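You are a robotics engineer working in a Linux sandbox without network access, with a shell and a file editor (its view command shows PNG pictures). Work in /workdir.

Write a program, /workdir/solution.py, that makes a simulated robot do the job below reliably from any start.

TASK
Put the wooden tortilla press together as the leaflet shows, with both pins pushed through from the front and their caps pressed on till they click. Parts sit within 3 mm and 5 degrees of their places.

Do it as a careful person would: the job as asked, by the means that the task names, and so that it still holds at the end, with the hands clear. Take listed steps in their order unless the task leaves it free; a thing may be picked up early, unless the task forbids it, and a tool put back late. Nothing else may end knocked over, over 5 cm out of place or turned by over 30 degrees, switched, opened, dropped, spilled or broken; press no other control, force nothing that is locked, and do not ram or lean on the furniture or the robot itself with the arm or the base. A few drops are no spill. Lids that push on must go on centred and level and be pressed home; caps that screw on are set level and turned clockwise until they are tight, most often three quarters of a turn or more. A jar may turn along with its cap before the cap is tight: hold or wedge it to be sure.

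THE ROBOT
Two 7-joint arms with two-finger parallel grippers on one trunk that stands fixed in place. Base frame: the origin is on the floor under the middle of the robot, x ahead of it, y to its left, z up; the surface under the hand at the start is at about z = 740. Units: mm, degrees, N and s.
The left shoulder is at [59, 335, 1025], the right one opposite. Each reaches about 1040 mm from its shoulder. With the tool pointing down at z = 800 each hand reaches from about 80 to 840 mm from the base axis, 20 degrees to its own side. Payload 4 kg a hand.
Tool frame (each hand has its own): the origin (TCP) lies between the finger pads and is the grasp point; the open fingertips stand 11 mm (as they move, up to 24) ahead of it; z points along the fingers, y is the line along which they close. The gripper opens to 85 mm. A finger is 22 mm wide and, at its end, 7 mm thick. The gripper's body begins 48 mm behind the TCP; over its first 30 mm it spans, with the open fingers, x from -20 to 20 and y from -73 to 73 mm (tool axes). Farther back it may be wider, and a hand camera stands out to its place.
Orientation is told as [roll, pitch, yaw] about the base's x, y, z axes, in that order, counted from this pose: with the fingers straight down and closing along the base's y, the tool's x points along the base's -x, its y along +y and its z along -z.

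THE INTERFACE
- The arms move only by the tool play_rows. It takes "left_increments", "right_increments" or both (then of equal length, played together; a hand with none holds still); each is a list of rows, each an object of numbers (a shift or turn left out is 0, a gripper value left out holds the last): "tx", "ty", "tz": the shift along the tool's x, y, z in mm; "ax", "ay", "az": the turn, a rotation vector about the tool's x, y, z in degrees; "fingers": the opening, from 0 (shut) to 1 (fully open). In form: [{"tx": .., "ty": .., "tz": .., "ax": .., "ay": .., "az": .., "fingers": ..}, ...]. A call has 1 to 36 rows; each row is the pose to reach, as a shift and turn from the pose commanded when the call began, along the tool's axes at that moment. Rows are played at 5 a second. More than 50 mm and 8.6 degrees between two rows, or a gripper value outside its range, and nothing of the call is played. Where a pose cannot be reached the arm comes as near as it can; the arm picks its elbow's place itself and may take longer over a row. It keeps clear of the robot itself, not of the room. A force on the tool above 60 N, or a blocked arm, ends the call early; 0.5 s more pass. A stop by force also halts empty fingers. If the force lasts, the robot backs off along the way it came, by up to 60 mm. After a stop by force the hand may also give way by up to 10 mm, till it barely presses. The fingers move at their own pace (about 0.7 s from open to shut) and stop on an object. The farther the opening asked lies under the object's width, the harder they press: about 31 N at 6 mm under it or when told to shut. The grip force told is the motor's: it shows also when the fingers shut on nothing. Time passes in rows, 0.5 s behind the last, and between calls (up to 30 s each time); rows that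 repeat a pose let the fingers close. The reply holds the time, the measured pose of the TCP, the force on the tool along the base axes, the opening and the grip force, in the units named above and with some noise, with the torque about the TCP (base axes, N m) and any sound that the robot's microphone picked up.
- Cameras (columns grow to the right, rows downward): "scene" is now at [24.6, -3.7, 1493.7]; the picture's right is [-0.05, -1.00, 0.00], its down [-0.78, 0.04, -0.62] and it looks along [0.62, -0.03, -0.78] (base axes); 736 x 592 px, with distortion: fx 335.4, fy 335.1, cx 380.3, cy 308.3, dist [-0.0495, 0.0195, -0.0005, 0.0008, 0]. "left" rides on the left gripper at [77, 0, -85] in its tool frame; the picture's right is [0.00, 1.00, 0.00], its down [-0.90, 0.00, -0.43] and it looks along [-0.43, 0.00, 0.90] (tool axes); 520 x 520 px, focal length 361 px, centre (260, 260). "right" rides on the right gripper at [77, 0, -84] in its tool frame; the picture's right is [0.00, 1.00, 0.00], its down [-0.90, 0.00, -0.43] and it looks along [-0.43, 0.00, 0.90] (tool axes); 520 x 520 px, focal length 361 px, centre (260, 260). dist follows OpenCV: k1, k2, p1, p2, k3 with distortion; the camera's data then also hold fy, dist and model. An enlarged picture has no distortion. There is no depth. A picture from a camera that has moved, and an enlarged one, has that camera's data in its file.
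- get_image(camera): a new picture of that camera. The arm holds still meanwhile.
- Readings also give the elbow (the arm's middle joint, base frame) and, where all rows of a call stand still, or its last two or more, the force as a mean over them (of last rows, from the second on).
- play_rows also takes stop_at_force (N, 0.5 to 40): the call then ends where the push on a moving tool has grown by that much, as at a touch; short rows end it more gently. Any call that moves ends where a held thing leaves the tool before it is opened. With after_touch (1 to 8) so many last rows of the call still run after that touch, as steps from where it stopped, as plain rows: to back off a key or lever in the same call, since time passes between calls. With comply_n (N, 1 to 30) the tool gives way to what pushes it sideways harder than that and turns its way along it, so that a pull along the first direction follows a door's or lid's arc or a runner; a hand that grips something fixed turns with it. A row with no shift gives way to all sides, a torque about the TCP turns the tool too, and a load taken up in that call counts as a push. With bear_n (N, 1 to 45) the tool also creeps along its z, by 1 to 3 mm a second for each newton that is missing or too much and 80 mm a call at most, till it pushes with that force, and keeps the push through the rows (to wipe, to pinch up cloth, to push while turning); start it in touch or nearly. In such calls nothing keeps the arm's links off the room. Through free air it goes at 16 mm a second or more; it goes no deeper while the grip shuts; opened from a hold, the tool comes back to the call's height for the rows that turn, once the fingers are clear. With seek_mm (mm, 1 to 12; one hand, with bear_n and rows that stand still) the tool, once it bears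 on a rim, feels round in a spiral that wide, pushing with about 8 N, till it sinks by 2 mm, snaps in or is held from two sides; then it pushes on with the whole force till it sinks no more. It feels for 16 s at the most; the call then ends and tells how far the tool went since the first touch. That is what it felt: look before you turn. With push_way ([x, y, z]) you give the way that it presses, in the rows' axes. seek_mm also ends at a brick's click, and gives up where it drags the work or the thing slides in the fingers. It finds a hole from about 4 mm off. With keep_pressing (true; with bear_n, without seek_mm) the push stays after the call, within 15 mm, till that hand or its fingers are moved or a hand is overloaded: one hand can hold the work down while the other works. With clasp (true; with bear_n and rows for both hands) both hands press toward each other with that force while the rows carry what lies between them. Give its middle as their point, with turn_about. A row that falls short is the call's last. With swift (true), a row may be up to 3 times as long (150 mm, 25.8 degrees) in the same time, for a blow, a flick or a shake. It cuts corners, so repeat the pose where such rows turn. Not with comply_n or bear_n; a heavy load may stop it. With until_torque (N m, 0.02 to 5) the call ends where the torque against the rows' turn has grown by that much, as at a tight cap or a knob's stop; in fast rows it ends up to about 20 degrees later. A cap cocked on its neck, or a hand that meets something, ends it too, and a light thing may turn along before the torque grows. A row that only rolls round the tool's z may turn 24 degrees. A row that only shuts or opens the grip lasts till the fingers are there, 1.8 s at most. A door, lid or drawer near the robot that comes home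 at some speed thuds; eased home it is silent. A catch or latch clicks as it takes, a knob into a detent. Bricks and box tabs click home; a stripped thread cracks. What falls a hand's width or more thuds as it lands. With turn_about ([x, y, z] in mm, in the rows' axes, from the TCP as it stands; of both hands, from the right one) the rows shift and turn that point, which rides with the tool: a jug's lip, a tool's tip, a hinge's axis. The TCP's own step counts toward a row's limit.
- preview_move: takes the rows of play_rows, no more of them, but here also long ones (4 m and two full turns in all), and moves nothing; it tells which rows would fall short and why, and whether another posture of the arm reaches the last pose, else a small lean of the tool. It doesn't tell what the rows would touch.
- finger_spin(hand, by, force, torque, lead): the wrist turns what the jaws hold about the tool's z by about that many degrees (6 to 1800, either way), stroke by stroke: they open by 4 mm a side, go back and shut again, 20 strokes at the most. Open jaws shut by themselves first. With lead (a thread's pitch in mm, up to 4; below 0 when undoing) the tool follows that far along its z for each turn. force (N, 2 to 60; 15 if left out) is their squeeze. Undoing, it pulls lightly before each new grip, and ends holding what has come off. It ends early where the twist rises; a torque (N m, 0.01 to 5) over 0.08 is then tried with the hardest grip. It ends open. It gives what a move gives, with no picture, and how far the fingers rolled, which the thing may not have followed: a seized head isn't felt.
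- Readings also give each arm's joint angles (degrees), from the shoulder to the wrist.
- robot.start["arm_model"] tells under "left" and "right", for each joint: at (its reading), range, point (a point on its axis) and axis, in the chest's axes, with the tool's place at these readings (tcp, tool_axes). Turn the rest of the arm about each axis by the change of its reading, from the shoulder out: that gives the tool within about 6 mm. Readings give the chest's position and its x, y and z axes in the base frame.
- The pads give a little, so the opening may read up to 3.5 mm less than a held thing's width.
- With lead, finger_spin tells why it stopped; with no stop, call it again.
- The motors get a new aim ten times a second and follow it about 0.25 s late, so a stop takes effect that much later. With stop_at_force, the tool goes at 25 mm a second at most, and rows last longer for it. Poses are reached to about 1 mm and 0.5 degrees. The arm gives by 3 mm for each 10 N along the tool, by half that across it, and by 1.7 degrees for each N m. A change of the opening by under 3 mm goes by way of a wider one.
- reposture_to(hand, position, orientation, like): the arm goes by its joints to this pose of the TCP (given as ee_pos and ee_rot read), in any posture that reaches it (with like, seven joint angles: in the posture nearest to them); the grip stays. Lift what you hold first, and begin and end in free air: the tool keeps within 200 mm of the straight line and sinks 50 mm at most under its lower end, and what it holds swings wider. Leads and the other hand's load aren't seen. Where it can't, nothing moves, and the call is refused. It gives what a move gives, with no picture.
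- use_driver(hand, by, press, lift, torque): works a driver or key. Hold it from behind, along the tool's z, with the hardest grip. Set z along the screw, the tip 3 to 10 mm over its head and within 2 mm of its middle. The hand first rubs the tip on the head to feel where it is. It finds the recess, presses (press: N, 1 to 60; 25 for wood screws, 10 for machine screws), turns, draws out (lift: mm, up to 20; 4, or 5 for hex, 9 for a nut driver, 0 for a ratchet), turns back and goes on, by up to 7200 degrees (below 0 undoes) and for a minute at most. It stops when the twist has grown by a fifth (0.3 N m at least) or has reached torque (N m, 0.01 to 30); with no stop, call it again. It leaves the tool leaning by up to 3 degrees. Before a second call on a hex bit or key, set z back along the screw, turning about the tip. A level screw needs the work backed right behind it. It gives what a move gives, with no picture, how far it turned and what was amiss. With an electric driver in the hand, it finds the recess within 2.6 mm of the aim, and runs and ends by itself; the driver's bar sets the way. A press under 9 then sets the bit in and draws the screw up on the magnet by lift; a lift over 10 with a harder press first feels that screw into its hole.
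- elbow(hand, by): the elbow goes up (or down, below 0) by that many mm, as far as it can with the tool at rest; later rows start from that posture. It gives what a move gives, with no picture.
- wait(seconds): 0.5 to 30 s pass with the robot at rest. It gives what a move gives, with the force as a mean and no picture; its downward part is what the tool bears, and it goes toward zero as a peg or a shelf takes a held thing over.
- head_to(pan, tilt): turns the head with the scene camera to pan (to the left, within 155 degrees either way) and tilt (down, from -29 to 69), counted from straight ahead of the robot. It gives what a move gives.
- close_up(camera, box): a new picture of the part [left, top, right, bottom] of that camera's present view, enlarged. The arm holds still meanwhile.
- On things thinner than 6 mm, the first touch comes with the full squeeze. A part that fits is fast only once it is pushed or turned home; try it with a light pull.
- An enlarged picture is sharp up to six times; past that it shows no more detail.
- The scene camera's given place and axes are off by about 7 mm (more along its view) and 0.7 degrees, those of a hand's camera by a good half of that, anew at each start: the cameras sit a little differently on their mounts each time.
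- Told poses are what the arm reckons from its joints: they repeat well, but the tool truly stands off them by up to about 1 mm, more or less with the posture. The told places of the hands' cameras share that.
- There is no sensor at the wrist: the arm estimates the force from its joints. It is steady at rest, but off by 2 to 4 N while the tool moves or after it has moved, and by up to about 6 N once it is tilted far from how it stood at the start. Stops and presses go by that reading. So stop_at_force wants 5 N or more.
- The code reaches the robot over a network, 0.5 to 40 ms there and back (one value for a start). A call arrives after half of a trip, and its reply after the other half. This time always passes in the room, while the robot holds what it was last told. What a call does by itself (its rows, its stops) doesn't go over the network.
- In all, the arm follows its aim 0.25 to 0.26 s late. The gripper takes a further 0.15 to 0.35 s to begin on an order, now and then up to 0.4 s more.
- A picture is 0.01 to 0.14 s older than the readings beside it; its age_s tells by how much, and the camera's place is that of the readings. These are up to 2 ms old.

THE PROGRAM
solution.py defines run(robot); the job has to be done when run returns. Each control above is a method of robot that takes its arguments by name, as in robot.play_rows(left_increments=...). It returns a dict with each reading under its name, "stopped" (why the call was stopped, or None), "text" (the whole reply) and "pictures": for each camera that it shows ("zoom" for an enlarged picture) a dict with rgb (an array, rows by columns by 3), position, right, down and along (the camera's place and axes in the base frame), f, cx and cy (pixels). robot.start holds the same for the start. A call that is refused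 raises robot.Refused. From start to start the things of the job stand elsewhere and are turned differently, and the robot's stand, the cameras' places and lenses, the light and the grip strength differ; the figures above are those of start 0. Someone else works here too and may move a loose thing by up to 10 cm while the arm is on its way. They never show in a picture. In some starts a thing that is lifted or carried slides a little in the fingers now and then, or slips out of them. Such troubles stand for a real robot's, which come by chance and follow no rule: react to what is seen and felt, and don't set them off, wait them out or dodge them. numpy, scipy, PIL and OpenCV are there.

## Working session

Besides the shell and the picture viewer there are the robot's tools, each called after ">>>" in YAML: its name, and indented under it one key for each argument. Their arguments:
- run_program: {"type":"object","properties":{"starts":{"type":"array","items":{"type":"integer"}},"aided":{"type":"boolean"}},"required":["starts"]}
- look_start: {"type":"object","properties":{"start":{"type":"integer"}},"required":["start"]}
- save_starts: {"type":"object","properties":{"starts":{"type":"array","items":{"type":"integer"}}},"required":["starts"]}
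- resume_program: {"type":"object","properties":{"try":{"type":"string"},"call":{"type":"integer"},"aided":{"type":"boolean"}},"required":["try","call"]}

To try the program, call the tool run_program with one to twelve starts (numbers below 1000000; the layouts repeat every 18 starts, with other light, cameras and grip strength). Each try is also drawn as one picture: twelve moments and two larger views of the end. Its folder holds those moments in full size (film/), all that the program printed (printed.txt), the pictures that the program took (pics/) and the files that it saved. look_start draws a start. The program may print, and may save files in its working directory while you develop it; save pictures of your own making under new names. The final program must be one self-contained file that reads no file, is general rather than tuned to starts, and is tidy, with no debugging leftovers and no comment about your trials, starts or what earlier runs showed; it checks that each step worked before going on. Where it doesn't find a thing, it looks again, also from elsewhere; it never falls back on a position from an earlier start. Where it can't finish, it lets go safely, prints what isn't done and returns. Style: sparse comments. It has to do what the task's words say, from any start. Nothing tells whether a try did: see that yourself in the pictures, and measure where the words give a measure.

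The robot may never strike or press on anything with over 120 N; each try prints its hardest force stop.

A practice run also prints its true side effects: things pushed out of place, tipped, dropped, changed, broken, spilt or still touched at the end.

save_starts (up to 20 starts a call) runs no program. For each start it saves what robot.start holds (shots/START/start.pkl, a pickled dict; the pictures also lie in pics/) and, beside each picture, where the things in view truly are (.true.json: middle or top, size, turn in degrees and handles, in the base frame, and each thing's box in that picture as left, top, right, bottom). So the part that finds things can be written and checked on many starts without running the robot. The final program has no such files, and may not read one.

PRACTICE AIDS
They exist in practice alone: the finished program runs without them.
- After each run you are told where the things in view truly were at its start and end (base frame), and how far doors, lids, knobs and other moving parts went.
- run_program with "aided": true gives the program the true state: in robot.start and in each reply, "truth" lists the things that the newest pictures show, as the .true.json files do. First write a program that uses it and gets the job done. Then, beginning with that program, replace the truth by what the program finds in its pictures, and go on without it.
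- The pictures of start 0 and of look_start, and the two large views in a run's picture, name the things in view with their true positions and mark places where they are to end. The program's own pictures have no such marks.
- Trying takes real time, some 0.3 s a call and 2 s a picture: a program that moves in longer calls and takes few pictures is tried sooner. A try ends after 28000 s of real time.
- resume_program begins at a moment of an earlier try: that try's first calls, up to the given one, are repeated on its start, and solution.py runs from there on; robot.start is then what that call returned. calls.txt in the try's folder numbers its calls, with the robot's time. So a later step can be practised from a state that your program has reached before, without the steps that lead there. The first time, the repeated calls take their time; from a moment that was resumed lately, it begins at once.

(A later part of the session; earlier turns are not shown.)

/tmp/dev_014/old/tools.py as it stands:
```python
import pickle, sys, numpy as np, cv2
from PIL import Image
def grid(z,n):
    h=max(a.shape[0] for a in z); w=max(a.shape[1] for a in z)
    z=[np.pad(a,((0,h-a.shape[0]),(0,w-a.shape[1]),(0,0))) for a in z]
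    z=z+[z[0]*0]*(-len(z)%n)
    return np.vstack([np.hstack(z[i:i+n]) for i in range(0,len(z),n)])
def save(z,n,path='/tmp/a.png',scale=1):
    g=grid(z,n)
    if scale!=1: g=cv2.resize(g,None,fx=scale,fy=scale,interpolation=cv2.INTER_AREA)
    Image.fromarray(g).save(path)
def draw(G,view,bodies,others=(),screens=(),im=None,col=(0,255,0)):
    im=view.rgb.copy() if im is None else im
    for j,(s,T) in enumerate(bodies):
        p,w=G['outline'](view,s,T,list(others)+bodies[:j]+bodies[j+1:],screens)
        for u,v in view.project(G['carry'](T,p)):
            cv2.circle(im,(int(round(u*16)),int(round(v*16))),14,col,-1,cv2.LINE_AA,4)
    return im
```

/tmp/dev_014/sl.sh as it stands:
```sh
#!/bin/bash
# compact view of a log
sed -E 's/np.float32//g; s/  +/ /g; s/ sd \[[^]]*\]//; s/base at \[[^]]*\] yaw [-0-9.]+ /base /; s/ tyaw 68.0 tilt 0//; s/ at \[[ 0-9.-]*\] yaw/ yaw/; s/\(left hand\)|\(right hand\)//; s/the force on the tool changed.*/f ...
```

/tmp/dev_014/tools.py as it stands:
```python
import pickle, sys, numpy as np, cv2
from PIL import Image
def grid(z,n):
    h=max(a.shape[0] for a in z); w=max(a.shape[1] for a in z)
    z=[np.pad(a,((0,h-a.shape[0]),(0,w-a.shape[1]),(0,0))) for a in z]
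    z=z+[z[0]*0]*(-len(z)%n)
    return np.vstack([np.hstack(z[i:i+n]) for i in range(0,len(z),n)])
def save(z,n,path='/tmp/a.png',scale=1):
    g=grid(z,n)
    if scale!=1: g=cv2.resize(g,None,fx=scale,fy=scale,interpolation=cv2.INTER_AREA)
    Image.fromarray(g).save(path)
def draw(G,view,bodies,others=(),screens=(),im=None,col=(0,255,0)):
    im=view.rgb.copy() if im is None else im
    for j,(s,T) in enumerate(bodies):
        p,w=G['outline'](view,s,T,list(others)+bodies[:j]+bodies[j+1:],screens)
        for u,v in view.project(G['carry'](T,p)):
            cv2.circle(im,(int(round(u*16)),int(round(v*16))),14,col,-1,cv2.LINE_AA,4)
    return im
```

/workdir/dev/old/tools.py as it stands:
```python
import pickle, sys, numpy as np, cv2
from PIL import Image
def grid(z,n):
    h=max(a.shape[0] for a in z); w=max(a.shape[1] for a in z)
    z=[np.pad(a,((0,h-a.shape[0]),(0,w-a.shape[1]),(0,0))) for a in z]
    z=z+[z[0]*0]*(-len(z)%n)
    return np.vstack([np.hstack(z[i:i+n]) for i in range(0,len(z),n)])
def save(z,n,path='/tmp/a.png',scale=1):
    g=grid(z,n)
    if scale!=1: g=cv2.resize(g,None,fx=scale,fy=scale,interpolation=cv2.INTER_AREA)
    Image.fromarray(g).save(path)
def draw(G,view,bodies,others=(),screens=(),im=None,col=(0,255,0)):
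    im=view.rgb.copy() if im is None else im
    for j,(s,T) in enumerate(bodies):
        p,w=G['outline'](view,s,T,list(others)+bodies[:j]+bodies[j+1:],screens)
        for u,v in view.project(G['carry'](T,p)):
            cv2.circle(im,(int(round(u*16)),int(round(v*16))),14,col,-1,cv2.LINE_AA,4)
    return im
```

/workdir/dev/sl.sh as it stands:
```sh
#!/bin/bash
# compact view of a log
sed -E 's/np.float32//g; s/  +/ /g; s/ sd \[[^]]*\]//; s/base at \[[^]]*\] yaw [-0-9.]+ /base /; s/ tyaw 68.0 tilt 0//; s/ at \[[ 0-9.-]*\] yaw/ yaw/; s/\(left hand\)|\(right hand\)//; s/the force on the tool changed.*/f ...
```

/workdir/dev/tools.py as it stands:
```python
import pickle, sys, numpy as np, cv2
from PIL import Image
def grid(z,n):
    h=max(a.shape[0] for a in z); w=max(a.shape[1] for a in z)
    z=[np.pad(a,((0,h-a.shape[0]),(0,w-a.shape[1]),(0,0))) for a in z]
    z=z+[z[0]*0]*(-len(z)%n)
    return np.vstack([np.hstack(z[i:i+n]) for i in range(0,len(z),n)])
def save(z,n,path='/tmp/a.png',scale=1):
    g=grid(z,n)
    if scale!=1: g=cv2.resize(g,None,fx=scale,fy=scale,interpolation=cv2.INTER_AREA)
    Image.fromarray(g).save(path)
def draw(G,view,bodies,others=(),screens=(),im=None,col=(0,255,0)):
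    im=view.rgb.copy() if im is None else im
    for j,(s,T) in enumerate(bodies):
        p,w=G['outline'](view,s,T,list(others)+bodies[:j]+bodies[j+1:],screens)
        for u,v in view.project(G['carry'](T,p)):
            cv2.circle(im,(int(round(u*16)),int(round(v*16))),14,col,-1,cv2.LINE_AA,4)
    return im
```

>>> run_program:
  starts: [0,3,5,8,9,10,12,13,14,15,16,17]
  aided: true

```text
start 0: the program ran to its end; ended at 723 s after 364 calls; force stops 0; side effects: none; picture: runs/015_start0/film.png
truly, at the start (base frame, mm): wooden press base middle [550.0, 79.0, 755.0], turned 68.0 degrees; short hinge block middle [437.0, 422.0, 765.0], turned 44.0 degrees; tall lever post middle [514.0, 294.0, 792.0], turned 92.0 degrees; short hinge block middle [670.0, 359.0, 765.0], turned -4.0 degrees; tall lever post middle [729.0, 344.0, 792.0], turned 138.0 degrees; wooden press lid middle [700.0, -411.0, 766.0], turned 55.0 degrees; wooden press lever middle [773.0, 54.0, 753.0], turned 85.0 degrees; wooden hinge pin middle [454.0, -211.0, 761.0], turned -85.0 degrees; wooden hinge pin middle [459.0, -266.0, 761.0], turned -85.0 degrees; pin cap middle [464.0, -326.0, 761.0], turned -85.0 degrees; pin cap middle [469.0, -381.0, 761.0], turned -85.0 degrees; pin rest middle [461.0, -296.0, 750.0], turned -85.0 degrees
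truly, at the end (base frame, mm): wooden press base middle [549.0, 80.0, 755.0], turned 69.0 degrees; short hinge block middle [617.0, 176.0, 773.0], turned 69.0 degrees; tall lever post middle [536.0, -38.0, 800.0], turned 69.0 degrees; short hinge block middle [561.0, 197.0, 773.0], turned -111.0 degrees; tall lever post middle [480.0, -17.0, 800.0], turned 69.0 degrees; wooden press lid middle [554.0, 93.0, 796.0], turned -111.0 degrees; wooden press lever middle [556.0, 93.0, 836.0], turned -112.0 degrees; wooden hinge pin middle [584.0, 188.0, 782.0], turned -111.0 degrees; wooden hinge pin middle [504.0, -26.0, 835.0], turned -111.0 degrees; pin cap middle [636.0, 169.0, 782.0], turned -111.0 degrees; pin cap middle [555.0, -46.0, 835.0], turned -111.0 degrees
Setback with the back hinge block: something is in the way of the back hinge block.
Setback with the front lever post: the lever post slipped out of the fingers.
Setback while clearing: the left arm was stopped: stopped (left hand): the held thing left the tool; the commanded pose is now the measured one.
The press is assembled.

start 3: the program ran to its end; ended at 341 s after 107 calls; force stops 0; side effects: none; picture: runs/015_start3/film.png
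truly, at the start (base frame, mm): wooden press base middle [450.0, -22.0, 755.0], turned -81.0 degrees; short hinge block middle [396.0, 311.0, 765.0], turned 158.0 degrees; tall lever post middle [682.0, 255.0, 792.0], turned -176.0 degrees; short hinge block middle [646.0, 369.0, 765.0], turned -97.0 degrees; tall lever post middle [371.0, 380.0, 792.0], turned -177.0 degrees; wooden press lid middle [622.0, -393.0, 766.0], turned -173.0 degrees; wooden press lever middle [419.0, 228.0, 753.0], turned 174.0 degrees; wooden hinge pin middle [352.0, -268.0, 761.0], turned -76.0 degrees; wooden hinge pin middle [365.0, -321.0, 761.0], turned -76.0 degrees; pin cap middle [379.0, -380.0, 761.0], turned -76.0 degrees; pin cap middle [392.0, -433.0, 761.0], turned -76.0 degrees; pin rest middle [372.0, -350.0, 750.0], turned -76.0 degrees; leaflet middle [756.0, -65.0, 873.0], turned -89.0 degrees
truly, at the end (base frame, mm): wooden press base middle [450.0, -22.0, 755.0], turned -81.0 degrees; short hinge block middle [462.0, 95.0, 773.0], turned -81.0 degrees; tall lever post middle [682.0, 255.0, 792.0], turned -176.0 degrees; short hinge block middle [670.0, 361.0, 749.0], turned -110.0 degrees; tall lever post middle [371.0, 380.0, 792.0], turned -177.0 degrees; wooden press lid middle [622.0, -393.0, 766.0], turned -173.0 degrees; wooden press lever middle [419.0, 228.0, 753.0], turned 174.0 degrees; wooden hinge pin middle [352.0, -268.0, 761.0], turned -76.0 degrees; wooden hinge pin middle [365.0, -321.0, 761.0], turned -76.0 degrees; pin cap middle [379.0, -380.0, 761.0], turned -76.0 degrees; pin cap middle [392.0, -433.0, 761.0], turned -76.0 degrees
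Setback with the back hinge block: the hinge block slipped out of the fingers.
Setback with the back hinge block: there is no way to bring the back hinge block to its seat.
Setback with the front hinge block: there is no way to bring the front hinge block to its seat.
Setback with the front hinge block: there is no way to bring the front hinge block to its seat.
Setback with the front hinge block: there is no way to bring the front hinge block to its seat.
Setback with the front hinge block: there is no way to bring the front hinge block to its seat.
Setback with the front hinge block: there is no way to bring the front hinge block to its seat.
Setback with the front hinge block: there is no way to bring the front hinge block to its seat.
Setback with the front hinge block: there is no way to bring the front hinge block to its seat.
Setback with the front hinge block: there is no way to bring the front hinge block to its seat.
Setback with the front hinge block: there is no way to bring the front hinge block to its seat.
Not done: front hinge block, back lever post, front lever post, lid, hinge pin, hinge cap, lever, lever pin, lever cap.

start 5: the program ran to its end; ended at 771 s after 343 calls; force stops 0; side effects: none; picture: runs/015_start5/film.png
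truly, at the start (base frame, mm): wooden press base middle [614.0, -87.0, 755.0], turned 4.0 degrees; short hinge block middle [436.0, -83.0, 765.0], turned 98.0 degrees; tall lever post middle [598.0, 419.0, 792.0], turned -171.0 degrees; short hinge block middle [532.0, 388.0, 765.0], turned 146.0 degrees; tall lever post middle [796.0, 255.0, 792.0], turned 62.0 degrees; wooden press lid middle [742.0, -442.0, 766.0], turned -16.0 degrees; wooden press lever middle [582.0, 114.0, 753.0], turned -27.0 degrees; wooden hinge pin middle [503.0, -316.0, 761.0], turned -83.0 degrees; wooden hinge pin middle [510.0, -371.0, 761.0], turned -83.0 degrees; pin cap middle [517.0, -431.0, 761.0], turned -83.0 degrees; pin cap middle [524.0, -486.0, 761.0], turned -83.0 degrees; pin rest middle [514.0, -401.0, 750.0], turned -83.0 degrees
truly, at the end (base frame, mm): wooden press base middle [614.0, -87.0, 755.0], turned 4.0 degrees; short hinge block middle [729.0, -110.0, 773.0], turned 4.0 degrees; tall lever post middle [501.0, -124.0, 800.0], turned 3.0 degrees; short hinge block middle [726.0, -50.0, 773.0], turned -176.0 degrees; tall lever post middle [497.0, -64.0, 800.0], turned 3.0 degrees; wooden press lid middle [627.0, -87.0, 796.0], turned -176.0 degrees; wooden press lever middle [629.0, -87.0, 836.0], turned -177.0 degrees; wooden hinge pin middle [499.0, -90.0, 835.0], turned -177.0 degrees; wooden hinge pin middle [727.0, -76.0, 782.0], turned -176.0 degrees; pin cap middle [730.0, -131.0, 782.0], turned -176.0 degrees; pin cap middle [502.0, -145.0, 835.0], turned -177.0 degrees
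Setback with the lid: the lid slipped out of the fingers.
Setback with the lever: the fingers missed the lever.
The press is assembled.

start 8: the program ran to its end; ended at 692 s after 346 calls; force stops 0; side effects: none; picture: runs/015_start8/film.png
truly, at the start (base frame, mm): wooden press base middle [720.0, -21.0, 755.0], turned 89.0 degrees; short hinge block middle [834.0, 339.0, 765.0], turned 170.0 degrees; tall lever post middle [438.0, 346.0, 792.0], turned 30.0 degrees; short hinge block middle [590.0, 101.0, 765.0], turned 141.0 degrees; tall lever post middle [699.0, 457.0, 792.0], turned -75.0 degrees; wooden press lid middle [733.0, -350.0, 766.0], turned -38.0 degrees; wooden press lever middle [565.0, 260.0, 753.0], turned 4.0 degrees; wooden hinge pin middle [494.0, -270.0, 761.0], turned -93.0 degrees; wooden hinge pin middle [491.0, -325.0, 761.0], turned -93.0 degrees; pin cap middle [489.0, -385.0, 761.0], turned -93.0 degrees; pin cap middle [486.0, -440.0, 761.0], turned -93.0 degrees; pin rest middle [490.0, -355.0, 750.0], turned -93.0 degrees
truly, at the end (base frame, mm): wooden press base middle [719.0, -20.0, 755.0], turned 90.0 degrees; short hinge block middle [690.0, 94.0, 773.0], turned 90.0 degrees; tall lever post middle [749.0, -135.0, 800.0], turned -90.0 degrees; short hinge block middle [750.0, 94.0, 773.0], turned 90.0 degrees; tall lever post middle [689.0, -134.0, 800.0], turned -90.0 degrees; wooden press lid middle [719.0, -6.0, 796.0], turned -90.0 degrees; wooden press lever middle [721.0, -5.0, 836.0], turned -90.0 degrees; wooden hinge pin middle [716.0, 94.0, 782.0], turned -91.0 degrees; wooden hinge pin middle [715.0, -135.0, 836.0], turned -90.0 degrees; pin cap middle [770.0, -135.0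, 836.0], turned -90.0 degrees
The press is assembled.

start 9: the program ran to its end; ended at 877 s after 352 calls; force stops 0; side effects: press post1 on the floor; picture: runs/015_start9/film.png
truly, at the start (base frame, mm): wooden press base middle [741.0, -104.0, 755.0], turned -102.0 degrees; short hinge block middle [614.0, 195.0, 765.0], turned 137.0 degrees; tall lever post middle [673.0, 263.0, 792.0], turned -162.0 degrees; tall lever post middle [530.0, 258.0, 792.0], turned -148.0 degrees; wooden press lid middle [765.0, -417.0, 766.0], turned -20.0 degrees; wooden press lever middle [658.0, 115.0, 753.0], turned -5.0 degrees; wooden hinge pin middle [555.0, -275.0, 761.0], turned -90.0 degrees; wooden hinge pin middle [555.0, -330.0, 761.0], turned -90.0 degrees; pin cap middle [555.0, -391.0, 761.0], turned -90.0 degrees; pin cap middle [555.0, -446.0, 761.0], turned -90.0 degrees; pin rest middle [555.0, -360.0, 750.0], turned -90.0 degrees
truly, at the end (base frame, mm): wooden press base middle [741.0, -104.0, 755.0], turned -102.0 degrees; short hinge block middle [793.0, 2.0, 773.0], turned 79.0 degrees; tall lever post middle [673.0, 263.0, 792.0], turned -162.0 degrees; short hinge block middle [734.0, 14.0, 773.0], turned 79.0 degrees; tall lever post middle [337.0, 70.0, 15.0], turned 9.0 degrees; wooden press lid middle [765.0, -417.0, 766.0], turned -20.0 degrees; wooden press lever middle [658.0, 115.0, 753.0], turned -5.0 degrees; wooden hinge pin middle [555.0, -275.0, 761.0], turned -90.0 degrees; wooden hinge pin middle [555.0, -330.0, 761.0], turned -90.0 degrees; pin cap middle [555.0, -391.0, 761.0], turned -90.0 degrees; pin cap middle [555.0, -446.0, 761.0], turned -90.0 degrees
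Setback with the back lever post: the lever post slipped out of the fingers.
Setback with the back lever post: a lever post was not found.
Setback with the back lever post: a lever post was not found.
Setback with the back lever post: a lever post was not found.
Setback with the back lever post: a lever post was not found.
Setback with the back lever post: a lever post was not found.
Setback with the back lever post: a lever post was not found.
Setback with the back lever post: a lever post was not found.
Setback with the back lever post: a lever post was not found.
Not done: back lever post, front lever post, lid, hinge pin, hinge cap, lever, lever pin, lever cap.

start 10: the program ran to its end; ended at 834 s after 385 calls; force stops 0; side effects: none; picture: runs/015_start10/film.png
truly, at the start (base frame, mm): wooden press base middle [426.0, 69.0, 755.0], turned -180.0 degrees; short hinge block middle [588.0, 324.0, 765.0], turned -27.0 degrees; tall lever post middle [525.0, 217.0, 792.0], turned 52.0 degrees; short hinge block middle [525.0, 271.0, 765.0], turned 178.0 degrees; tall lever post middle [470.0, 413.0, 792.0], turned -73.0 degrees; wooden press lid middle [561.0, -218.0, 766.0], turned 83.0 degrees; wooden press lever middle [361.0, 347.0, 753.0], turned -76.0 degrees; wooden hinge pin middle [360.0, -170.0, 761.0], turned -93.0 degrees; wooden hinge pin middle [358.0, -225.0, 761.0], turned -93.0 degrees; pin cap middle [355.0, -285.0, 761.0], turned -93.0 degrees; pin cap middle [352.0, -340.0, 761.0], turned -93.0 degrees; pin rest middle [356.0, -255.0, 750.0], turned -93.0 degrees
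truly, at the end (base frame, mm): wooden press base middle [426.0, 68.0, 755.0], turned -180.0 degrees; short hinge block middle [540.0, 38.0, 773.0], turned 180.0 degrees; tall lever post middle [312.0, 99.0, 800.0], turned 180.0 degrees; short hinge block middle [541.0, 98.0, 773.0], turned -180.0 degrees; tall lever post middle [312.0, 38.0, 800.0], turned 0.0 degrees; wooden press lid middle [440.0, 68.0, 796.0], turned 180.0 degrees; wooden press lever middle [441.0, 67.0, 836.0], turned 179.0 degrees; wooden hinge pin middle [541.0, 72.0, 782.0], turned 180.0 degrees; wooden hinge pin middle [312.0, 73.0, 835.0], turned 180.0 degrees; pin cap middle [540.0, 17.0, 782.0], turned 180.0 degrees; pin cap middle [312.0, 18.0, 835.0], turned 180.0 degrees
Setback with the back lever post: the lever post could not be made out in the fingers.
Setback with the back lever post: the lever post could not be made out in the fingers.
The press is assembled.

start 12: the program ran to its end; ended at 636 s after 324 calls; force stops 0; side effects: none; picture: runs/015_start12/film.png
truly, at the start (base frame, mm): wooden press base middle [642.0, -120.0, 755.0], turned 12.0 degrees; short hinge block middle [477.0, 340.0, 765.0], turned 153.0 degrees; tall lever post middle [590.0, 128.0, 792.0], turned -141.0 degrees; short hinge block middle [438.0, 168.0, 765.0], turned 151.0 degrees; tall lever post middle [690.0, 93.0, 792.0], turned 147.0 degrees; wooden press lid middle [751.0, -430.0, 766.0], turned 141.0 degrees; wooden press lever middle [628.0, 330.0, 753.0], turned -100.0 degrees; wooden hinge pin middle [523.0, -291.0, 761.0], turned -94.0 degrees; wooden hinge pin middle [519.0, -345.0, 761.0], turned -94.0 degrees; pin cap middle [515.0, -406.0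, 761.0], turned -94.0 degrees; pin cap middle [511.0, -461.0, 761.0], turned -94.0 degrees; pin rest middle [517.0, -375.0, 750.0], turned -94.0 degrees
truly, at the end (base frame, mm): wooden press base middle [642.0, -120.0, 755.0], turned 12.0 degrees; short hinge block middle [748.0, -67.0, 773.0], turned 12.0 degrees; tall lever post middle [537.0, -174.0, 800.0], turned 12.0 degrees; short hinge block middle [760.0, -126.0, 773.0], turned 12.0 degrees; tall lever post middle [524.0, -115.0, 800.0], turned -168.0 degrees; wooden press lid middle [656.0, -117.0, 796.0], turned -168.0 degrees; wooden press lever middle [657.0, -118.0, 836.0], turned -168.0 degrees; wooden hinge pin middle [753.0, -93.0, 782.0], turned -168.0 degrees; wooden hinge pin middle [530.0, -140.0, 835.0], turned -168.0 degrees; pin cap middle [764.0, -146.0, 782.0], turned -168.0 degrees; pin cap middle [541.0, -194.0, 835.0], turned -168.0 degrees
The press is assembled.

start 13: the program ran to its end; ended at 1027 s after 483 calls; force stops 0; side effects: none; picture: runs/015_start13/film.png
truly, at the start (base frame, mm): wooden press base middle [684.0, 70.0, 755.0], turned -76.0 degrees; short hinge block middle [411.0, -74.0, 765.0], turned -32.0 degrees; tall lever post middle [421.0, 232.0, 792.0], turned 96.0 degrees; short hinge block middle [667.0, 263.0, 765.0], turned -148.0 degrees; tall lever post middle [503.0, 280.0, 792.0], turned -79.0 degrees; wooden press lid middle [699.0, -364.0, 766.0], turned -10.0 degrees; wooden press lever middle [503.0, 100.0, 753.0], turned 97.0 degrees; wooden hinge pin middle [487.0, -225.0, 761.0], turned -95.0 degrees; wooden hinge pin middle [482.0, -279.0, 761.0], turned -95.0 degrees; pin cap middle [476.0, -340.0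, 761.0], turned -95.0 degrees; pin cap middle [471.0, -394.0, 761.0], turned -95.0 degrees; pin rest middle [479.0, -309.0, 750.0], turned -95.0 degrees
truly, at the end (base frame, mm): wooden press base middle [696.0, 72.0, 755.0], turned -72.0 degrees; short hinge block middle [632.0, 172.0, 773.0], turned 108.0 degrees; tall lever post middle [705.0, -45.0, 800.0], turned 108.0 degrees; short hinge block middle [689.0, 191.0, 773.0], turned -72.0 degrees; tall lever post middle [761.0, -27.0, 800.0], turned -72.0 degrees; wooden press lid middle [692.0, 86.0, 796.0], turned -72.0 degrees; wooden press lever middle [694.0, 87.0, 836.0], turned -72.0 degrees; wooden hinge pin middle [657.0, 180.0, 782.0], turned -72.0 degrees; wooden hinge pin middle [731.0, -37.0, 836.0], turned -72.0 degrees; pin cap middle [783.0, -20.0, 836.0], turned -72.0 degrees
Setback with the front hinge block: the hinge block could not be made out in the fingers.
Setback with the lever pin: the lever pin would not go through.
Setback with the lever cap: the cap could not be made out in the fingers.
The press is assembled.

start 14: the program ran to its end; ended at 755 s after 365 calls; force stops 0; side effects: none; picture: runs/015_start14/film.png
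truly, at the start (base frame, mm): wooden press base middle [585.0, -6.0, 755.0], turned 4.0 degrees; short hinge block middle [417.0, 270.0, 765.0], turned -80.0 degrees; tall lever post middle [722.0, 302.0, 792.0], turned -118.0 degrees; short hinge block middle [567.0, 553.0, 765.0], turned 103.0 degrees; tall lever post middle [578.0, 488.0, 792.0], turned 106.0 degrees; wooden press lid middle [795.0, -324.0, 766.0], turned 152.0 degrees; wooden press lever middle [544.0, 313.0, 753.0], turned 114.0 degrees; wooden hinge pin middle [475.0, -167.0, 761.0], turned -104.0 degrees; wooden hinge pin middle [462.0, -221.0, 761.0], turned -104.0 degrees; pin cap middle [448.0, -279.0, 761.0], turned -104.0 degrees; pin cap middle [435.0, -333.0, 761.0], turned -104.0 degrees; pin rest middle [455.0, -250.0, 750.0], turned -104.0 degrees; leaflet middle [884.0, 90.0, 873.0], turned -89.0 degrees
truly, at the end (base frame, mm): wooden press base middle [586.0, -7.0, 755.0], turned 4.0 degrees; short hinge block middle [698.0, 30.0, 773.0], turned 4.0 degrees; tall lever post middle [470.0, 16.0, 800.0], turned 4.0 degrees; short hinge block middle [702.0, -30.0, 773.0], turned -176.0 degrees; tall lever post middle [474.0, -44.0, 800.0], turned -176.0 degrees; wooden press lid middle [600.0, -5.0, 796.0], turned -176.0 degrees; wooden press lever middle [601.0, -5.0, 836.0], turned -176.0 degrees; wooden hinge pin middle [700.0, 4.0, 782.0], turned -176.0 degrees; wooden hinge pin middle [471.0, -10.0, 835.0], turned -176.0 degrees; pin cap middle [704.0, -51.0, 782.0], turned -176.0 degrees; pin cap middle [475.0, -65.0, 835.0], turned -176.0 degrees
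Setback with the back lever post: the lever post could not be made out in the fingers.
The press is assembled.

start 15: the program ran to its end; ended at 750 s after 362 calls; force stops 0; side effects: none; picture: runs/015_start15/film.png
truly, at the start (base frame, mm): wooden press base middle [484.0, 11.0, 755.0], turned -31.0 degrees; short hinge block middle [332.0, 357.0, 765.0], turned -44.0 degrees; tall lever post middle [294.0, 411.0, 792.0], turned -133.0 degrees; short hinge block middle [284.0, 178.0, 765.0], turned 86.0 degrees; tall lever post middle [535.0, 320.0, 792.0], turned 80.0 degrees; wooden press lid middle [616.0, -357.0, 766.0], turned -75.0 degrees; wooden press lever middle [462.0, 243.0, 753.0], turned 176.0 degrees; wooden hinge pin middle [332.0, -196.0, 761.0], turned -89.0 degrees; wooden hinge pin middle [333.0, -251.0, 761.0], turned -89.0 degrees; pin cap middle [333.0, -312.0, 761.0], turned -89.0 degrees; pin cap middle [334.0, -367.0, 761.0], turned -89.0 degrees; pin rest middle [333.0, -281.0, 750.0], turned -89.0 degrees
truly, at the end (base frame, mm): wooden press base middle [486.0, 14.0, 755.0], turned -33.0 degrees; short hinge block middle [406.0, 101.0, 773.0], turned -33.0 degrees; tall lever post middle [599.0, -23.0, 800.0], turned -33.0 degrees; short hinge block middle [374.0, 51.0, 773.0], turned 147.0 degrees; tall lever post middle [566.0, -73.0, 800.0], turned 147.0 degrees; wooden press lid middle [474.0, 22.0, 796.0], turned -33.0 degrees; wooden press lever middle [474.0, 23.0, 836.0], turned -33.0 degrees; wooden hinge pin middle [388.0, 73.0, 782.0], turned -33.0 degrees; wooden hinge pin middle [580.0, -51.0, 835.0], turned -33.0 degrees; pin cap middle [417.0, 119.0, 782.0], turned -33.0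 degrees; pin cap middle [610.0, -5.0, 835.0], turned -33.0 degrees
Setback with the hinge cap: the left arm has no free way.
The press is assembled.

start 16: the program ran to its end; ended at 741 s after 376 calls; force stops 0; side effects: none; picture: runs/015_start16/film.png
truly, at the start (base frame, mm): wooden press base middle [469.0, 14.0, 755.0], turned 97.0 degrees; short hinge block middle [455.0, 404.0, 765.0], turned 158.0 degrees; tall lever post middle [574.0, 390.0, 792.0], turned 44.0 degrees; short hinge block middle [534.0, 336.0, 765.0], turned 30.0 degrees; tall lever post middle [280.0, 120.0, 792.0], turned -75.0 degrees; wooden press lid middle [578.0, -291.0, 766.0], turned -29.0 degrees; wooden press lever middle [441.0, 253.0, 753.0], turned 7.0 degrees; wooden hinge pin middle [361.0, -207.0, 761.0], turned -95.0 degrees; wooden hinge pin middle [356.0, -261.0, 761.0], turned -95.0 degrees; pin cap middle [351.0, -322.0, 761.0], turned -95.0 degrees; pin cap middle [346.0, -376.0, 761.0], turned -95.0 degrees; pin rest middle [353.0, -291.0, 750.0], turned -95.0 degrees; leaflet middle [780.0, 101.0, 873.0], turned -101.0 degrees
truly, at the end (base frame, mm): wooden press base middle [468.0, 15.0, 755.0], turned 97.0 degrees; short hinge block middle [484.0, 132.0, 773.0], turned 97.0 degrees; tall lever post middle [512.0, -95.0, 800.0], turned -83.0 degrees; short hinge block middle [424.0, 124.0, 773.0], turned -83.0 degrees; tall lever post middle [453.0, -103.0, 800.0], turned -82.0 degrees; wooden press lid middle [466.0, 29.0, 796.0], turned -83.0 degrees; wooden press lever middle [467.0, 29.0, 836.0], turned -83.0 degrees; wooden hinge pin middle [450.0, 127.0, 782.0], turned -83.0 degrees; wooden hinge pin middle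 [479.0, -100.0, 835.0], turned -83.0 degrees; pin cap middle [504.0, 134.0, 782.0], turned -83.0 degrees; pin cap middle [533.0, -93.0, 835.0], turned -83.0 degrees
Setback with the back hinge block: the back hinge block would not go into its mortise.
The press is assembled.

start 17: the program ran to its end; ended at 631 s after 327 calls; force stops 0; side effects: none; picture: runs/015_start17/film.png
truly, at the start (base frame, mm): wooden press base middle [597.0, -118.0, 755.0], turned 12.0 degrees; short hinge block middle [414.0, 256.0, 765.0], turned -100.0 degrees; tall lever post middle [504.0, 435.0, 792.0], turned 82.0 degrees; short hinge block middle [754.0, 243.0, 765.0], turned 162.0 degrees; tall lever post middle [490.0, 321.0, 792.0], turned 173.0 degrees; wooden press lid middle [608.0, -382.0, 766.0], turned 74.0 degrees; wooden press lever middle [470.0, 104.0, 753.0], turned -159.0 degrees; wooden hinge pin middle [384.0, -307.0, 761.0], turned -85.0 degrees; wooden hinge pin middle [389.0, -362.0, 761.0], turned -85.0 degrees; pin cap middle [394.0, -422.0, 761.0], turned -85.0 degrees; pin cap middle [398.0, -477.0, 761.0], turned -85.0 degrees; pin rest middle [391.0, -392.0, 750.0], turned -85.0 degrees
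truly, at the end (base frame, mm): wooden press base middle [597.0, -118.0, 755.0], turned 12.0 degrees; short hinge block middle [715.0, -123.0, 773.0], turned -168.0 degrees; tall lever post middle [479.0, -112.0, 800.0], turned -168.0 degrees; short hinge block middle [703.0, -65.0, 773.0], turned -168.0 degrees; tall lever post middle [492.0, -171.0, 800.0], turned -168.0 degrees; wooden press lid middle [611.0, -115.0, 796.0], turned -168.0 degrees; wooden press lever middle [612.0, -115.0, 836.0], turned -168.0 degrees; wooden hinge pin middle [708.0, -90.0, 782.0], turned -168.0 degrees; wooden hinge pin middle [485.0, -137.0, 835.0], turned -168.0 degrees; pin cap middle [719.0, -143.0, 782.0], turned -168.0 degrees; pin cap middle [496.0, -191.0, 835.0], turned -168.0 degrees
The press is assembled.
```

```bash
cd /workdir; dev/sl.sh runs/015_start9/log.txt | awk '/ADVANCE back lever post/{c++} c>=1' | head -24 | cut -c1-260; grep -n "" runs/015_start9/calls.txt | sed -n 76,92p | cut -c1-260
```

```text
[100 t203] === ADVANCE back lever post real 445 cpu 29
[100 t203] PLAN back lever post right 2.67 tilts 30.0 29.87 grip [-6.35 0 3.01] [-0.87 0 -0.5 ] 
[107 t224] fit rejected ['right39'] q 0.52 [0.52] lever post yaw 33.8 dx [ 2.7 1.6 0 0 0 2.5] sh 0.52/64 ERR [-0.5 0.6 -0.5] tyaw -148.0 tilt 0
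[107 t224] seek lever post [0.72, 0.72, 0.71, 0.69, 0.6, 0.57, 0.44, 0.4] 1.0
[107 t224] fit ['right39'] q 1.00 [1.] lever post yaw 34.2 dx [ 3.3 1.7 -3.4 -0.8 1.3 -4.3] sh 1.00/62 ERR [ 2.2 2.8 -3.8] tyaw -148.0 tilt 0
[107 t224] things changed
[107 t224] === ADVANCE back lever post real 479 cpu 32
[107 t224] PLAN back lever post right 2.65 tilts 28.5 29.87 grip [-6.35 0 3.01] [-0.87 0 -0.5 ] 
[110 t228] seek lever post [0.71, 0.7, 0.7, 0.68, 0.61, 0.61, 0.52, 0.36, 0.43] 1.0
[110 t228] fit ['right41'] q 1.00 [1.] lever post yaw 33.4 dx [-0.1 0.1 0 0 0 -0.8] sh 1.00/64 ERR [ 2.1 2.8 -3.8] tyaw -148.0 tilt 0
[114 t239] REFUSED reposture_to was refused: it found no way there; nothing moved
[114 t239] refused swing right [ 31.9 53. -57.7 64.5 66.1 64.8 124.8] [ 5.3 49.35 -22.44 42.6 2.58 68.43 -23.75]
[115 t242] ! reposture_to stopped : the held thing left the tool; the commanded pose is now the measured one ['heard: thud, thud']
[115 t242] TROUBLE the lever post slipped out of the fingers
[118 t248] === ADVANCE back lever post real 531 cpu 35
[119 t248] seek lever post [] None
[122 t248] seek lever post [0.24, 0.24, 0.24, 0.22, 0.22, 0.21, 0.21, 0.18, 0.18, 0.15, 0.15, 0.14] None
[124 t269] seek lever post [] None
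[128 t281] seek lever post [0.24] None
[130 t286] seek lever post [] None
[132 t293] seek lever post [] None
[136 t303] seek lever post [] None
[139 t311] seek lever post [0.21] None
[143 t322] seek lever post [] None
76:76 158.8 s reposture_to
77:77 161.3 s reposture_to
78:78 162.6 s play_rows
79:79 165.9 s reposture_to
80:80 168.4 s reposture_to
81:81 168.4 s get_image
82:82 169.2 s close_up
83:83 170.6 s play_rows
84:84 175.1 s play_rows
85:85 176.9 s play_rows
86:86 179.2 s play_rows
87:87 184.1 s reposture_to
88:88 188.1 s reposture_to
89:89 188.2 s get_image
90:90 188.2 s close_up
91:91 193.8 s play_rows
92:92 193.8 s get_image
```

```bash
cd /workdir; dev/sl.sh runs/015_start3/log.txt | awk '/ADVANCE/{c++} c>=1' | head -70 | cut -c1-240
```

```text
[33 t60] === ADVANCE back hinge block real 146 cpu 20
[33 t60] PLAN back hinge block left 0.48 tilts 0.0 0.0 grip [0 0 14.71] [-1. 0 -0.] 
[37 t90] fit ['left19'] q 1.00 [1.] hinge block yaw 82.2 dx [ 1.2 -0.8 0 0 0 9.2] sh 1.00/87 ERR [-0.9 -0.7 -0.4] tyaw -97.0 tilt 0
[41 t100] ! play_rows stopped in row 9 : the held thing left the tool; the commanded pose is now the measured one []
[41 t100] TROUBLE the hinge block slipped out of the fingers
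[43 t104] === ADVANCE back hinge block real 196 cpu 22
[44 t104] seek hinge block [0.73, 0.72, 0.69, 0.66, 0.61, 0.59, 0.57, 0.56, 0.54, 0.49, 0.49, 0.47] 0.81
[44 t104] fit ['scene21'] q 0.81 [0.81] hinge block yaw 70.6 dx [ 0.4 0.2 0 0 0. -1.8] sh 0.81/70 ERR [-0.8 1.9 -0.2] tyaw -110.0 tilt 90
[46 t121] seek hinge block [0.57, 0.56, 0.54, 0.51, 0.47, 0.45, 0.4, 0.4, 0.38, 0.38, 0.37, 0.33, 0.35] 0.95
[46 t121] fit ['left22'] q 0.95 [0.95] hinge block yaw 69.4 dx [ 1.4 0.6 0.1 0 0. -3. ] sh 0.95/130 ERR [ 0.6 -0.5 -0.1] tyaw -110.0 tilt 90
[46 t121] TROUBLE there is no way to bring the back hinge block to its seat
[48 t126] === ADVANCE back hinge block real 233 cpu 33
[48 t126] PLAN back hinge block left 0.57 tilts 15.0 15.0 grip [-4.71 0 17.59] [-0.97 0 -0.26] 
[52 t140] fit ['left25'] q 1.00 [1.] hinge block yaw 157.6 dx [ 2.7 -0.1 0.1 0 0 -1.4] sh 1.00/82 ERR [ 0.3 -1.2 -0.4] tyaw 158.0 tilt 0
[60 t158] sight [ 0.7 0.4 -0.1] shares base:0.89/603
[60 t158] slid? [-0.12 0.01 0.11 0.01 -0.06 0 ] 0.39 0.33 [-0.56 0.05 0.99 -0.02 0.2 0.04] 0.53 0.71 True
[60 t158] slid far? [ 0.92 0.04 -0.83 0.02 0.12 -0.03] 0.53 0.71 False
[60 t158] fit ['left26', 'scene27'] q 0.87 [0.8 0.9] base dx [ 0 0. -0.1 0 0 0 ] sh 0.89/603 ERR [ 0 -0.4 -0.1] tyaw -81.0 tilt 0
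 hinge block yaw -81.2 dx [-0.6 0.1 1. 0 0.2 0 ] sh 0.71/75 ERR [ 0.2 -0.1 -1.4] tyaw -81.0 tilt 0
[61 t167] go [ 0 0. 31.] at [-0.5 -0.61 30.74] F [-2.49 0.9 1.6 ] False
[63 t167] sight [ 0.1 0 0 ] shares base:0.86/578
[63 t167] slid? [0 0 0.01 0.01 0.04 0 ] 0.49 0.7 [-0.11 0.01 0.2 0.01 0.43 -0.01] 0.6 0.77 False
[63 t167] slid far? [ 0.11 0.01 -0.13 -0.01 0.46 0 ] 0.49 0.71 False
[63 t167] fit ['left28', 'scene29'] q 0.85 [0.76 0.9 ] base dx [ 0 -0.1 -0.1 0 0 0 ] sh 0.87/578 ERR [ 0.2 -0.5 -0.3] tyaw -81.0 tilt 0
 hinge block yaw -81.2 dx [0 0 0. 0 0. -0.] sh 0.70/71 ERR [-0.1 -0.3 -1. ] tyaw -81.0 tilt 0
[64 t171] go [ 0 0. 31.] at [-0.45 0.32 31.23] F [-2.42 0.69 0.7 ] False
[65 t175] go [ 0 0. -2.] at [ 0.33 -0.15 -0.17] F [-2.43 -0.72 6.9 ] False
[70 t180] sight [-0.1 0.1 0 ] shares base:0.87/595 block:0.70/79
[70 t180] fit ['left30', 'scene31'] q 0.85 [0.83 0.86] base dx [0 0 0 0 0 0.] sh 0.87/595 ERR [ 0 -0.4 -0.4] tyaw -81.0 tilt 0
 hinge block yaw -81.1 dx [-0.1 0.3 0 0 0 0 ] sh 0.71/79 ERR [-0.1 0 -1.3] tyaw -81.0 tilt 0
[70 t180] VERIFY back hinge block [ 0.2 0.1 -0.13] 0.24 0.71 79.0
[70 t180] === ADVANCE front hinge block real 374 cpu 50
[72 t193] seek hinge block [0.56, 0.54, 0.51, 0.5, 0.43, 0.42, 0.41, 0.38, 0.36, 0.36, 0.35, 0.31, 0.35] 0.97
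[72 t193] fit ['left32'] q 0.97 [0.97] hinge block yaw 69.3 dx [-0.2 0 0.2 0 0. -3.1] sh 0.97/137 ERR [ 0.4 -0.5 0 ] tyaw -110.0 tilt 90
[72 t193] TROUBLE there is no way to bring the front hinge block to its seat
[74 t198] === ADVANCE front hinge block real 412 cpu 60
[76 t211] seek hinge block [0.58, 0.54, 0.53, 0.5, 0.42, 0.42, 0.38, 0.38, 0.37, 0.35, 0.35, 0.32, 0.37] 0.96
[76 t211] fit ['left34'] q 0.96 [0.96] hinge block yaw 69.4 dx [0 0 0.1 0 0. -3. ] sh 0.96/137 ERR [ 0.4 -0.5 -0.1] tyaw -110.0 tilt 90
[76 t211] TROUBLE there is no way to bring the front hinge block to its seat
[78 t216] === ADVANCE front hinge block real 448 cpu 69
[80 t228] seek hinge block [0.57, 0.54, 0.52, 0.49, 0.42, 0.41, 0.38, 0.37, 0.36, 0.34, 0.34, 0.31, 0.36] 0.97
[80 t228] fit ['left36'] q 0.97 [0.97] hinge block yaw 69.4 dx [ 0 0 0.1 0 0. -3. ] sh 0.97/137 ERR [ 0.4 -0.5 -0.1] tyaw -110.0 tilt 90
[80 t228] TROUBLE there is no way to bring the front hinge block to its seat
[82 t233] === ADVANCE front hinge block real 484 cpu 79
[84 t246] seek hinge block [0.56, 0.55, 0.51, 0.51, 0.43, 0.42, 0.38, 0.38, 0.36, 0.35, 0.35, 0.32, 0.37] 0.97
[84 t246] fit ['left38'] q 0.97 [0.97] hinge block yaw 69.3 dx [ 0.1 0 0.2 0 0. -3.1] sh 0.97/137 ERR [ 0.5 -0.6 0 ] tyaw -110.0 tilt 90
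[84 t246] TROUBLE there is no way to bring the front hinge block to its seat
[86 t251] === ADVANCE front hinge block real 521 cpu 89
[88 t264] seek hinge block [0.55, 0.54, 0.51, 0.5, 0.42, 0.41, 0.38, 0.37, 0.36, 0.35, 0.34, 0.32, 0.35] 0.98
[88 t264] fit ['left40'] q 0.98 [0.98] hinge block yaw 69.5 dx [ 0 0.3 0.1 0 0. -2.9] sh 0.98/137 ERR [ 0.5 -0.3 -0.1] tyaw -110.0 tilt 90
[88 t264] TROUBLE there is no way to bring the front hinge block to its seat
[90 t269] === ADVANCE front hinge block real 557 cpu 100
[92 t281] seek hinge block [0.55, 0.54, 0.5, 0.49, 0.45, 0.41, 0.38, 0.37, 0.35, 0.34, 0.31, 0.31, 0.37] 0.96
[92 t281] fit ['left42'] q 0.96 [0.96] hinge block yaw 69.4 dx [-0.7 -0.2 0.1 0 0. -3. ] sh 0.96/137 ERR [ 1.3 -0.5 -0.1] tyaw -110.0 tilt 90
[92 t281] TROUBLE there is no way to bring the front hinge block to its seat
[94 t287] === ADVANCE front hinge block real 594 cpu 110
[96 t299] seek hinge block [0.56, 0.55, 0.51, 0.49, 0.45, 0.41, 0.39, 0.37, 0.35, 0.33, 0.32, 0.31, 0.34] 0.97
[96 t299] fit ['left44'] q 0.97 [0.97] hinge block yaw 69.5 dx [ 0.6 -0.3 0.1 0 0. -2.9] sh 0.97/137 ERR [ 0.4 -0.8 -0.1] tyaw -110.0 tilt 90
[96 t299] TROUBLE there is no way to bring the front hinge block to its seat
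[98 t304] === ADVANCE front hinge block real 631 cpu 120
[100 t317] seek hinge block [0.55, 0.54, 0.51, 0.51, 0.43, 0.41, 0.38, 0.37, 0.36, 0.35, 0.35, 0.31, 0.35] 0.99
[100 t317] fit ['left46'] q 0.99 [0.99] hinge block yaw 69.5 dx [0 0.3 0.1 0 0. -2.9] sh 0.99/137 ERR [ 0.4 -0.5 -0.1] tyaw -110.0 tilt 90
[100 t317] TROUBLE there is no way to bring the front hinge block to its seat
[102 t322] === ADVANCE front hinge block real 666 cpu 130
[104 t335] seek hinge block [0.55, 0.55, 0.51, 0.49, 0.42, 0.41, 0.39, 0.38, 0.36, 0.35, 0.35, 0.31, 0.37] 0.99
[104 t335] fit ['left48'] q 0.99 [0.99] hinge block yaw 69.4 dx [ 0.2 0.1 0.1 0 0. -3. ] sh 0.99/137 ERR [ 0.6 -0.4 -0.1] tyaw -110.0 tilt 90
[104 t335] TROUBLE there is no way to bring the front hinge block to its seat
[107 t340] END real 709 cpu 142
```

```bash
cd /workdir/dev; export PYTHONPATH=$PYTHONPATH:.; cat sh.py; ls ../runs/015_start9/fits | grep -E '^0(39|41)'; ls ../runs/015_start9/film; sed -n 100,118p ../runs/015_start9/calls.txt; python3 - <<'E'
import cv2,numpy as np,glob
fs=sorted(glob.glob('/workdir/runs/015_start9/fits/039*')+glob.glob('/workdir/runs/015_start9/fits/041*'))
cv2.imwrite('/tmp/a.png',np.hstack([cv2.resize(cv2.imread(f),(520,520)) for f in fs]))
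E
```

```text
import sys,glob
sys.path.insert(0,'/workdir/dev')
from tools import *
run=glob.glob(f'/workdir/runs/{sys.argv[1]}*')[0]; z=[]
for a in sys.argv[2:]:
    n,*c=a.split(':')
    f=sorted(glob.glob(f'{run}/fits/{n}*') or glob.glob(f'{run}/{n}*.png'))[0]; im=np.array(Image.open(f).convert('RGB'))
    if c: u,v,r=map(int,c[0].split(',')); im=cv2.resize(im[max(0,v-r):v+r,max(0,u-r):u+r],(480,480),interpolation=cv2.INTER_CUBIC)
    elif im.shape[0]!=480: im=cv2.resize(im,None,fx=480/im.shape[0],fy=480/im.shape[0],interpolation=cv2.INTER_AREA)
    z.append(im)
save(z,3)
039_right_post.jpg
039_right_postr.jpg
041_right_post.jpg
00_0s.png
01_31s.png
02_88s.png
03_125s.png
04_179s.png
05_269s.png
06_371s.png
07_539s.png
08_624s.png
09_708s.png
10_841s.png
11_877s.png
100 203.5 s close_up
101 206.7 s reposture_to
102 209.1 s reposture_to
103 211.0 s play_rows
104 217.3 s reposture_to
105 223.6 s reposture_to
106 223.7 s get_image
107 224.4 s get_image
108 227.6 s reposture_to
109 227.6 s get_image
110 228.3 s get_image
111 231.3 s play_rows
112 235.1 s play_rows
113 236.6 s play_rows
114 238.9 s play_rows
115 241.5 s reposture_to
116 244.5 s reposture_to
117 247.6 s reposture_to
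118 247.6 s get_image
```

View /tmp/a.png

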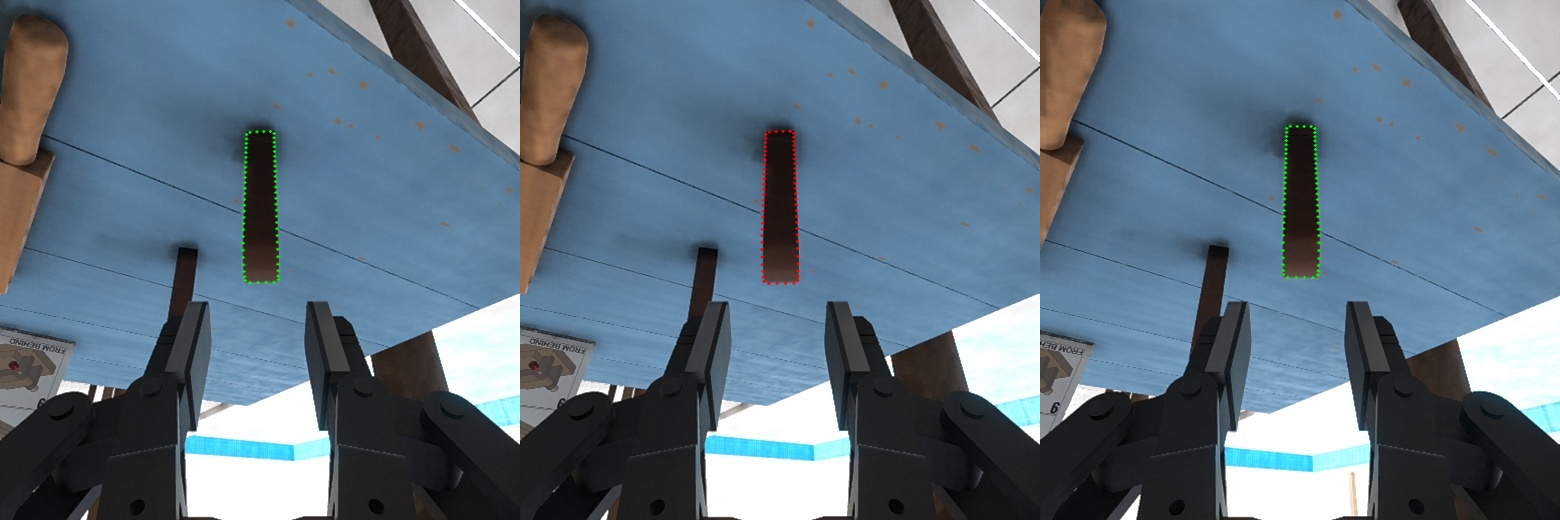

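```bash
cd /workdir; dev/sl.sh runs/015_start0/log.txt | grep -n -B14 -A3 TROUBLE | cut -c1-230 | head -90
```

```text
27-[32 t56] fit ['scene15', 'scene16', 'scene17'] q 0.73 [0.73 0.74 0 ] lever post yaw 142.4 dx [ 0.6 1.7 0 0 0 -11.8] sh 0.73/198 ERR [-3.3 1.6 -0.5] tyaw 138.0 tilt 0
28-[32 t56] seek hinge block [0.73, 0.63, 0.62, 0.57, 0.52, 0.5] 1.0
29-[32 t56] fit ['scene15', 'scene16', 'scene17'] q 1.00 [1. 0 0.] hinge block yaw 45.0 dx [ 0.7 0.4 0 0 0 0.1] sh 1.00/32 ERR [-2.3 0.4 -0.5] tyaw 44.0 tilt 0
30-[32 t56] seek hinge block [0.73, 0.63, 0.57, 0.52, 0.5] 0.93
31-[32 t56] fit ['scene15', 'scene16', 'scene17'] q 0.93 [0.92 0.94 0 ] hinge block yaw -0.7 dx [ 1. 0.6 0 0 0 -9.7] sh 0.93/142 ERR [-2.5 0.6 -0.5] tyaw -4.0 tilt 0
32-[32 t56] === ADVANCE back hinge block real 136 cpu 20
33-[32 t56] PLAN back hinge block left 0.38 tilts 0.0 0.02 grip [0 0 14.71] [1. 0 0.] 
34-[36 t77] fit ['left19'] q 1.00 [1.] hinge block yaw 44.2 dx [ 2.4 0 0. 0 0. -0.8] sh 1.00/64 ERR [ 0.1 0.4 -0.4] tyaw 44.0 tilt 0
35-[43 t94] sight [ 0.8 -0.6 -0.1] shares base:0.99/615
36-[43 t94] slid? [-0.01 0.04 0.01 -0.02 -0.02 0.01] 0.66 0.43 [-0.59 0.1 0.19 -0.04 -0.97 0.03] 0.66 0.51 False
37-[43 t94] fit ['left20', 'scene21'] q 0.92 [0.91 0.93] base dx [ 0 0 0 0 0 -0.] sh 0.99/615 ERR [-0.1 0.3 -0.2]
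38- hinge block yaw -111.3 dx [0 0 0. 0 0 0.] sh 0.43/84 ERR [-0.2 0.3 18.8] tyaw -111.0 tilt 1
39-[44 t99] ! play_rows stopped in row 23 : force
40-[44 t99] go [ 0 0. 31.] at [ 0.29 1.66 39.4 ] F [-0.68 1.99 0.6 ] True
41:[44 t99] TROUBLE something is in the way of the back hinge block
42-[48 t114] ! play_rows stopped in row 5 : force
43-[54 t124] === ADVANCE back hinge block real 263 cpu 22
44-[54 t124] PLAN back hinge block left 0.62 tilts 0.03 0.03 grip [0 0 14.71] [-1. 0 -0.] 
--
87-[112 t228] go [ 0 0. 31.] at [-0.16 0.14 30.36] F [ 0.53 0.85 -0.8 ] False
88-[114 t228] sight [0 0.1 0 ] shares base:0.96/506 block:0.90/59 block:0.92/59
89-[114 t228] fit ['left45', 'scene46'] q 0.94 [0.93 0.95] base dx [ 0.1 -0.1 -0.1 0 0 0 ] sh 0.96/506 ERR [-0.2 0.2 -0.4] tyaw 69.0 tilt 0
90- lever post yaw 68.8 dx [-0.1 0.1 0 -0.1 0.2 0 ] sh 0.90/125 ERR [ 0.8 -0.4 -0.4] tyaw 69.0 tilt 0
91-[115 t229] go [ 0 0. 31.] at [ 0.11 0 30.86] F [ 0.55 1.07 -0.8 ] False
92-[116 t233] go [ 0 0. -2.] at [0.46 0.03 0.13] F [-0.11 -0.26 3.7 ] False
93-[121 t238] sight [-0.2 -0.3 0 ] shares base:0.95/517 post:0.78/125 block:0.90/59 block:0.93/59
94-[121 t238] fit ['left47', 'scene48'] q 0.94 [0.97 0.93] base dx [ 0 0. -0.1 0 0 0 ] sh 0.95/517 ERR [-0.5 0 -0.5] tyaw 69.0 tilt 0
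95- lever post yaw 69.2 dx [-0.3 -0.1 0.1 0.1 -0.3 0 ] sh 0.92/126 ERR [-0.6 -0.4 -0.7] tyaw 70.0 tilt 0
96-[121 t238] VERIFY back lever post [-0.07 -0.14 0.25] 0.29 0.92 126.0
97-[121 t238] === ADVANCE front lever post real 542 cpu 32
98-[121 t238] PLAN front lever post left 0.32 tilts 15.01 15.05 grip [3.29 0 4.28] [-0.97 0 0.26] 
99-[125 t242] fit ['left50'] q 1.00 [1.] lever post yaw 138.3 dx [ 2.8 -1.3 0 0 0. -4.2] sh 1.00/26 ERR [-0.5 0.3 -0.5] tyaw 138.0 tilt 0
100-[129 t251] ! play_rows None ['heard: thud']
101:[129 t251] TROUBLE the lever post slipped out of the fingers
102-[130 t252] ! reposture_to stopped : the held thing left the tool; the commanded pose is now the measured one []
103:[130 t252] TROUBLE in recovery the left arm was stopped: stopped : the held thing left the tool; the commanded pose is now the measured one
104-[132 t255] === ADVANCE front lever post real 578 cpu 33
105-[133 t255] seek lever post [0.75, 0.74, 0.73, 0.7, 0.68, 0.63, 0.62, 0.6, 0.58, 0.49] 0.91
106-[133 t255] fit ['scene52'] q 0.91 [0.91] lever post yaw 139.3 dx [ 1.3 1.5 -0.7 0 -0.2 -14.9] sh 0.91/100 ERR [-1.5 0.6 -1.1] tyaw 138.0 tilt 0
```

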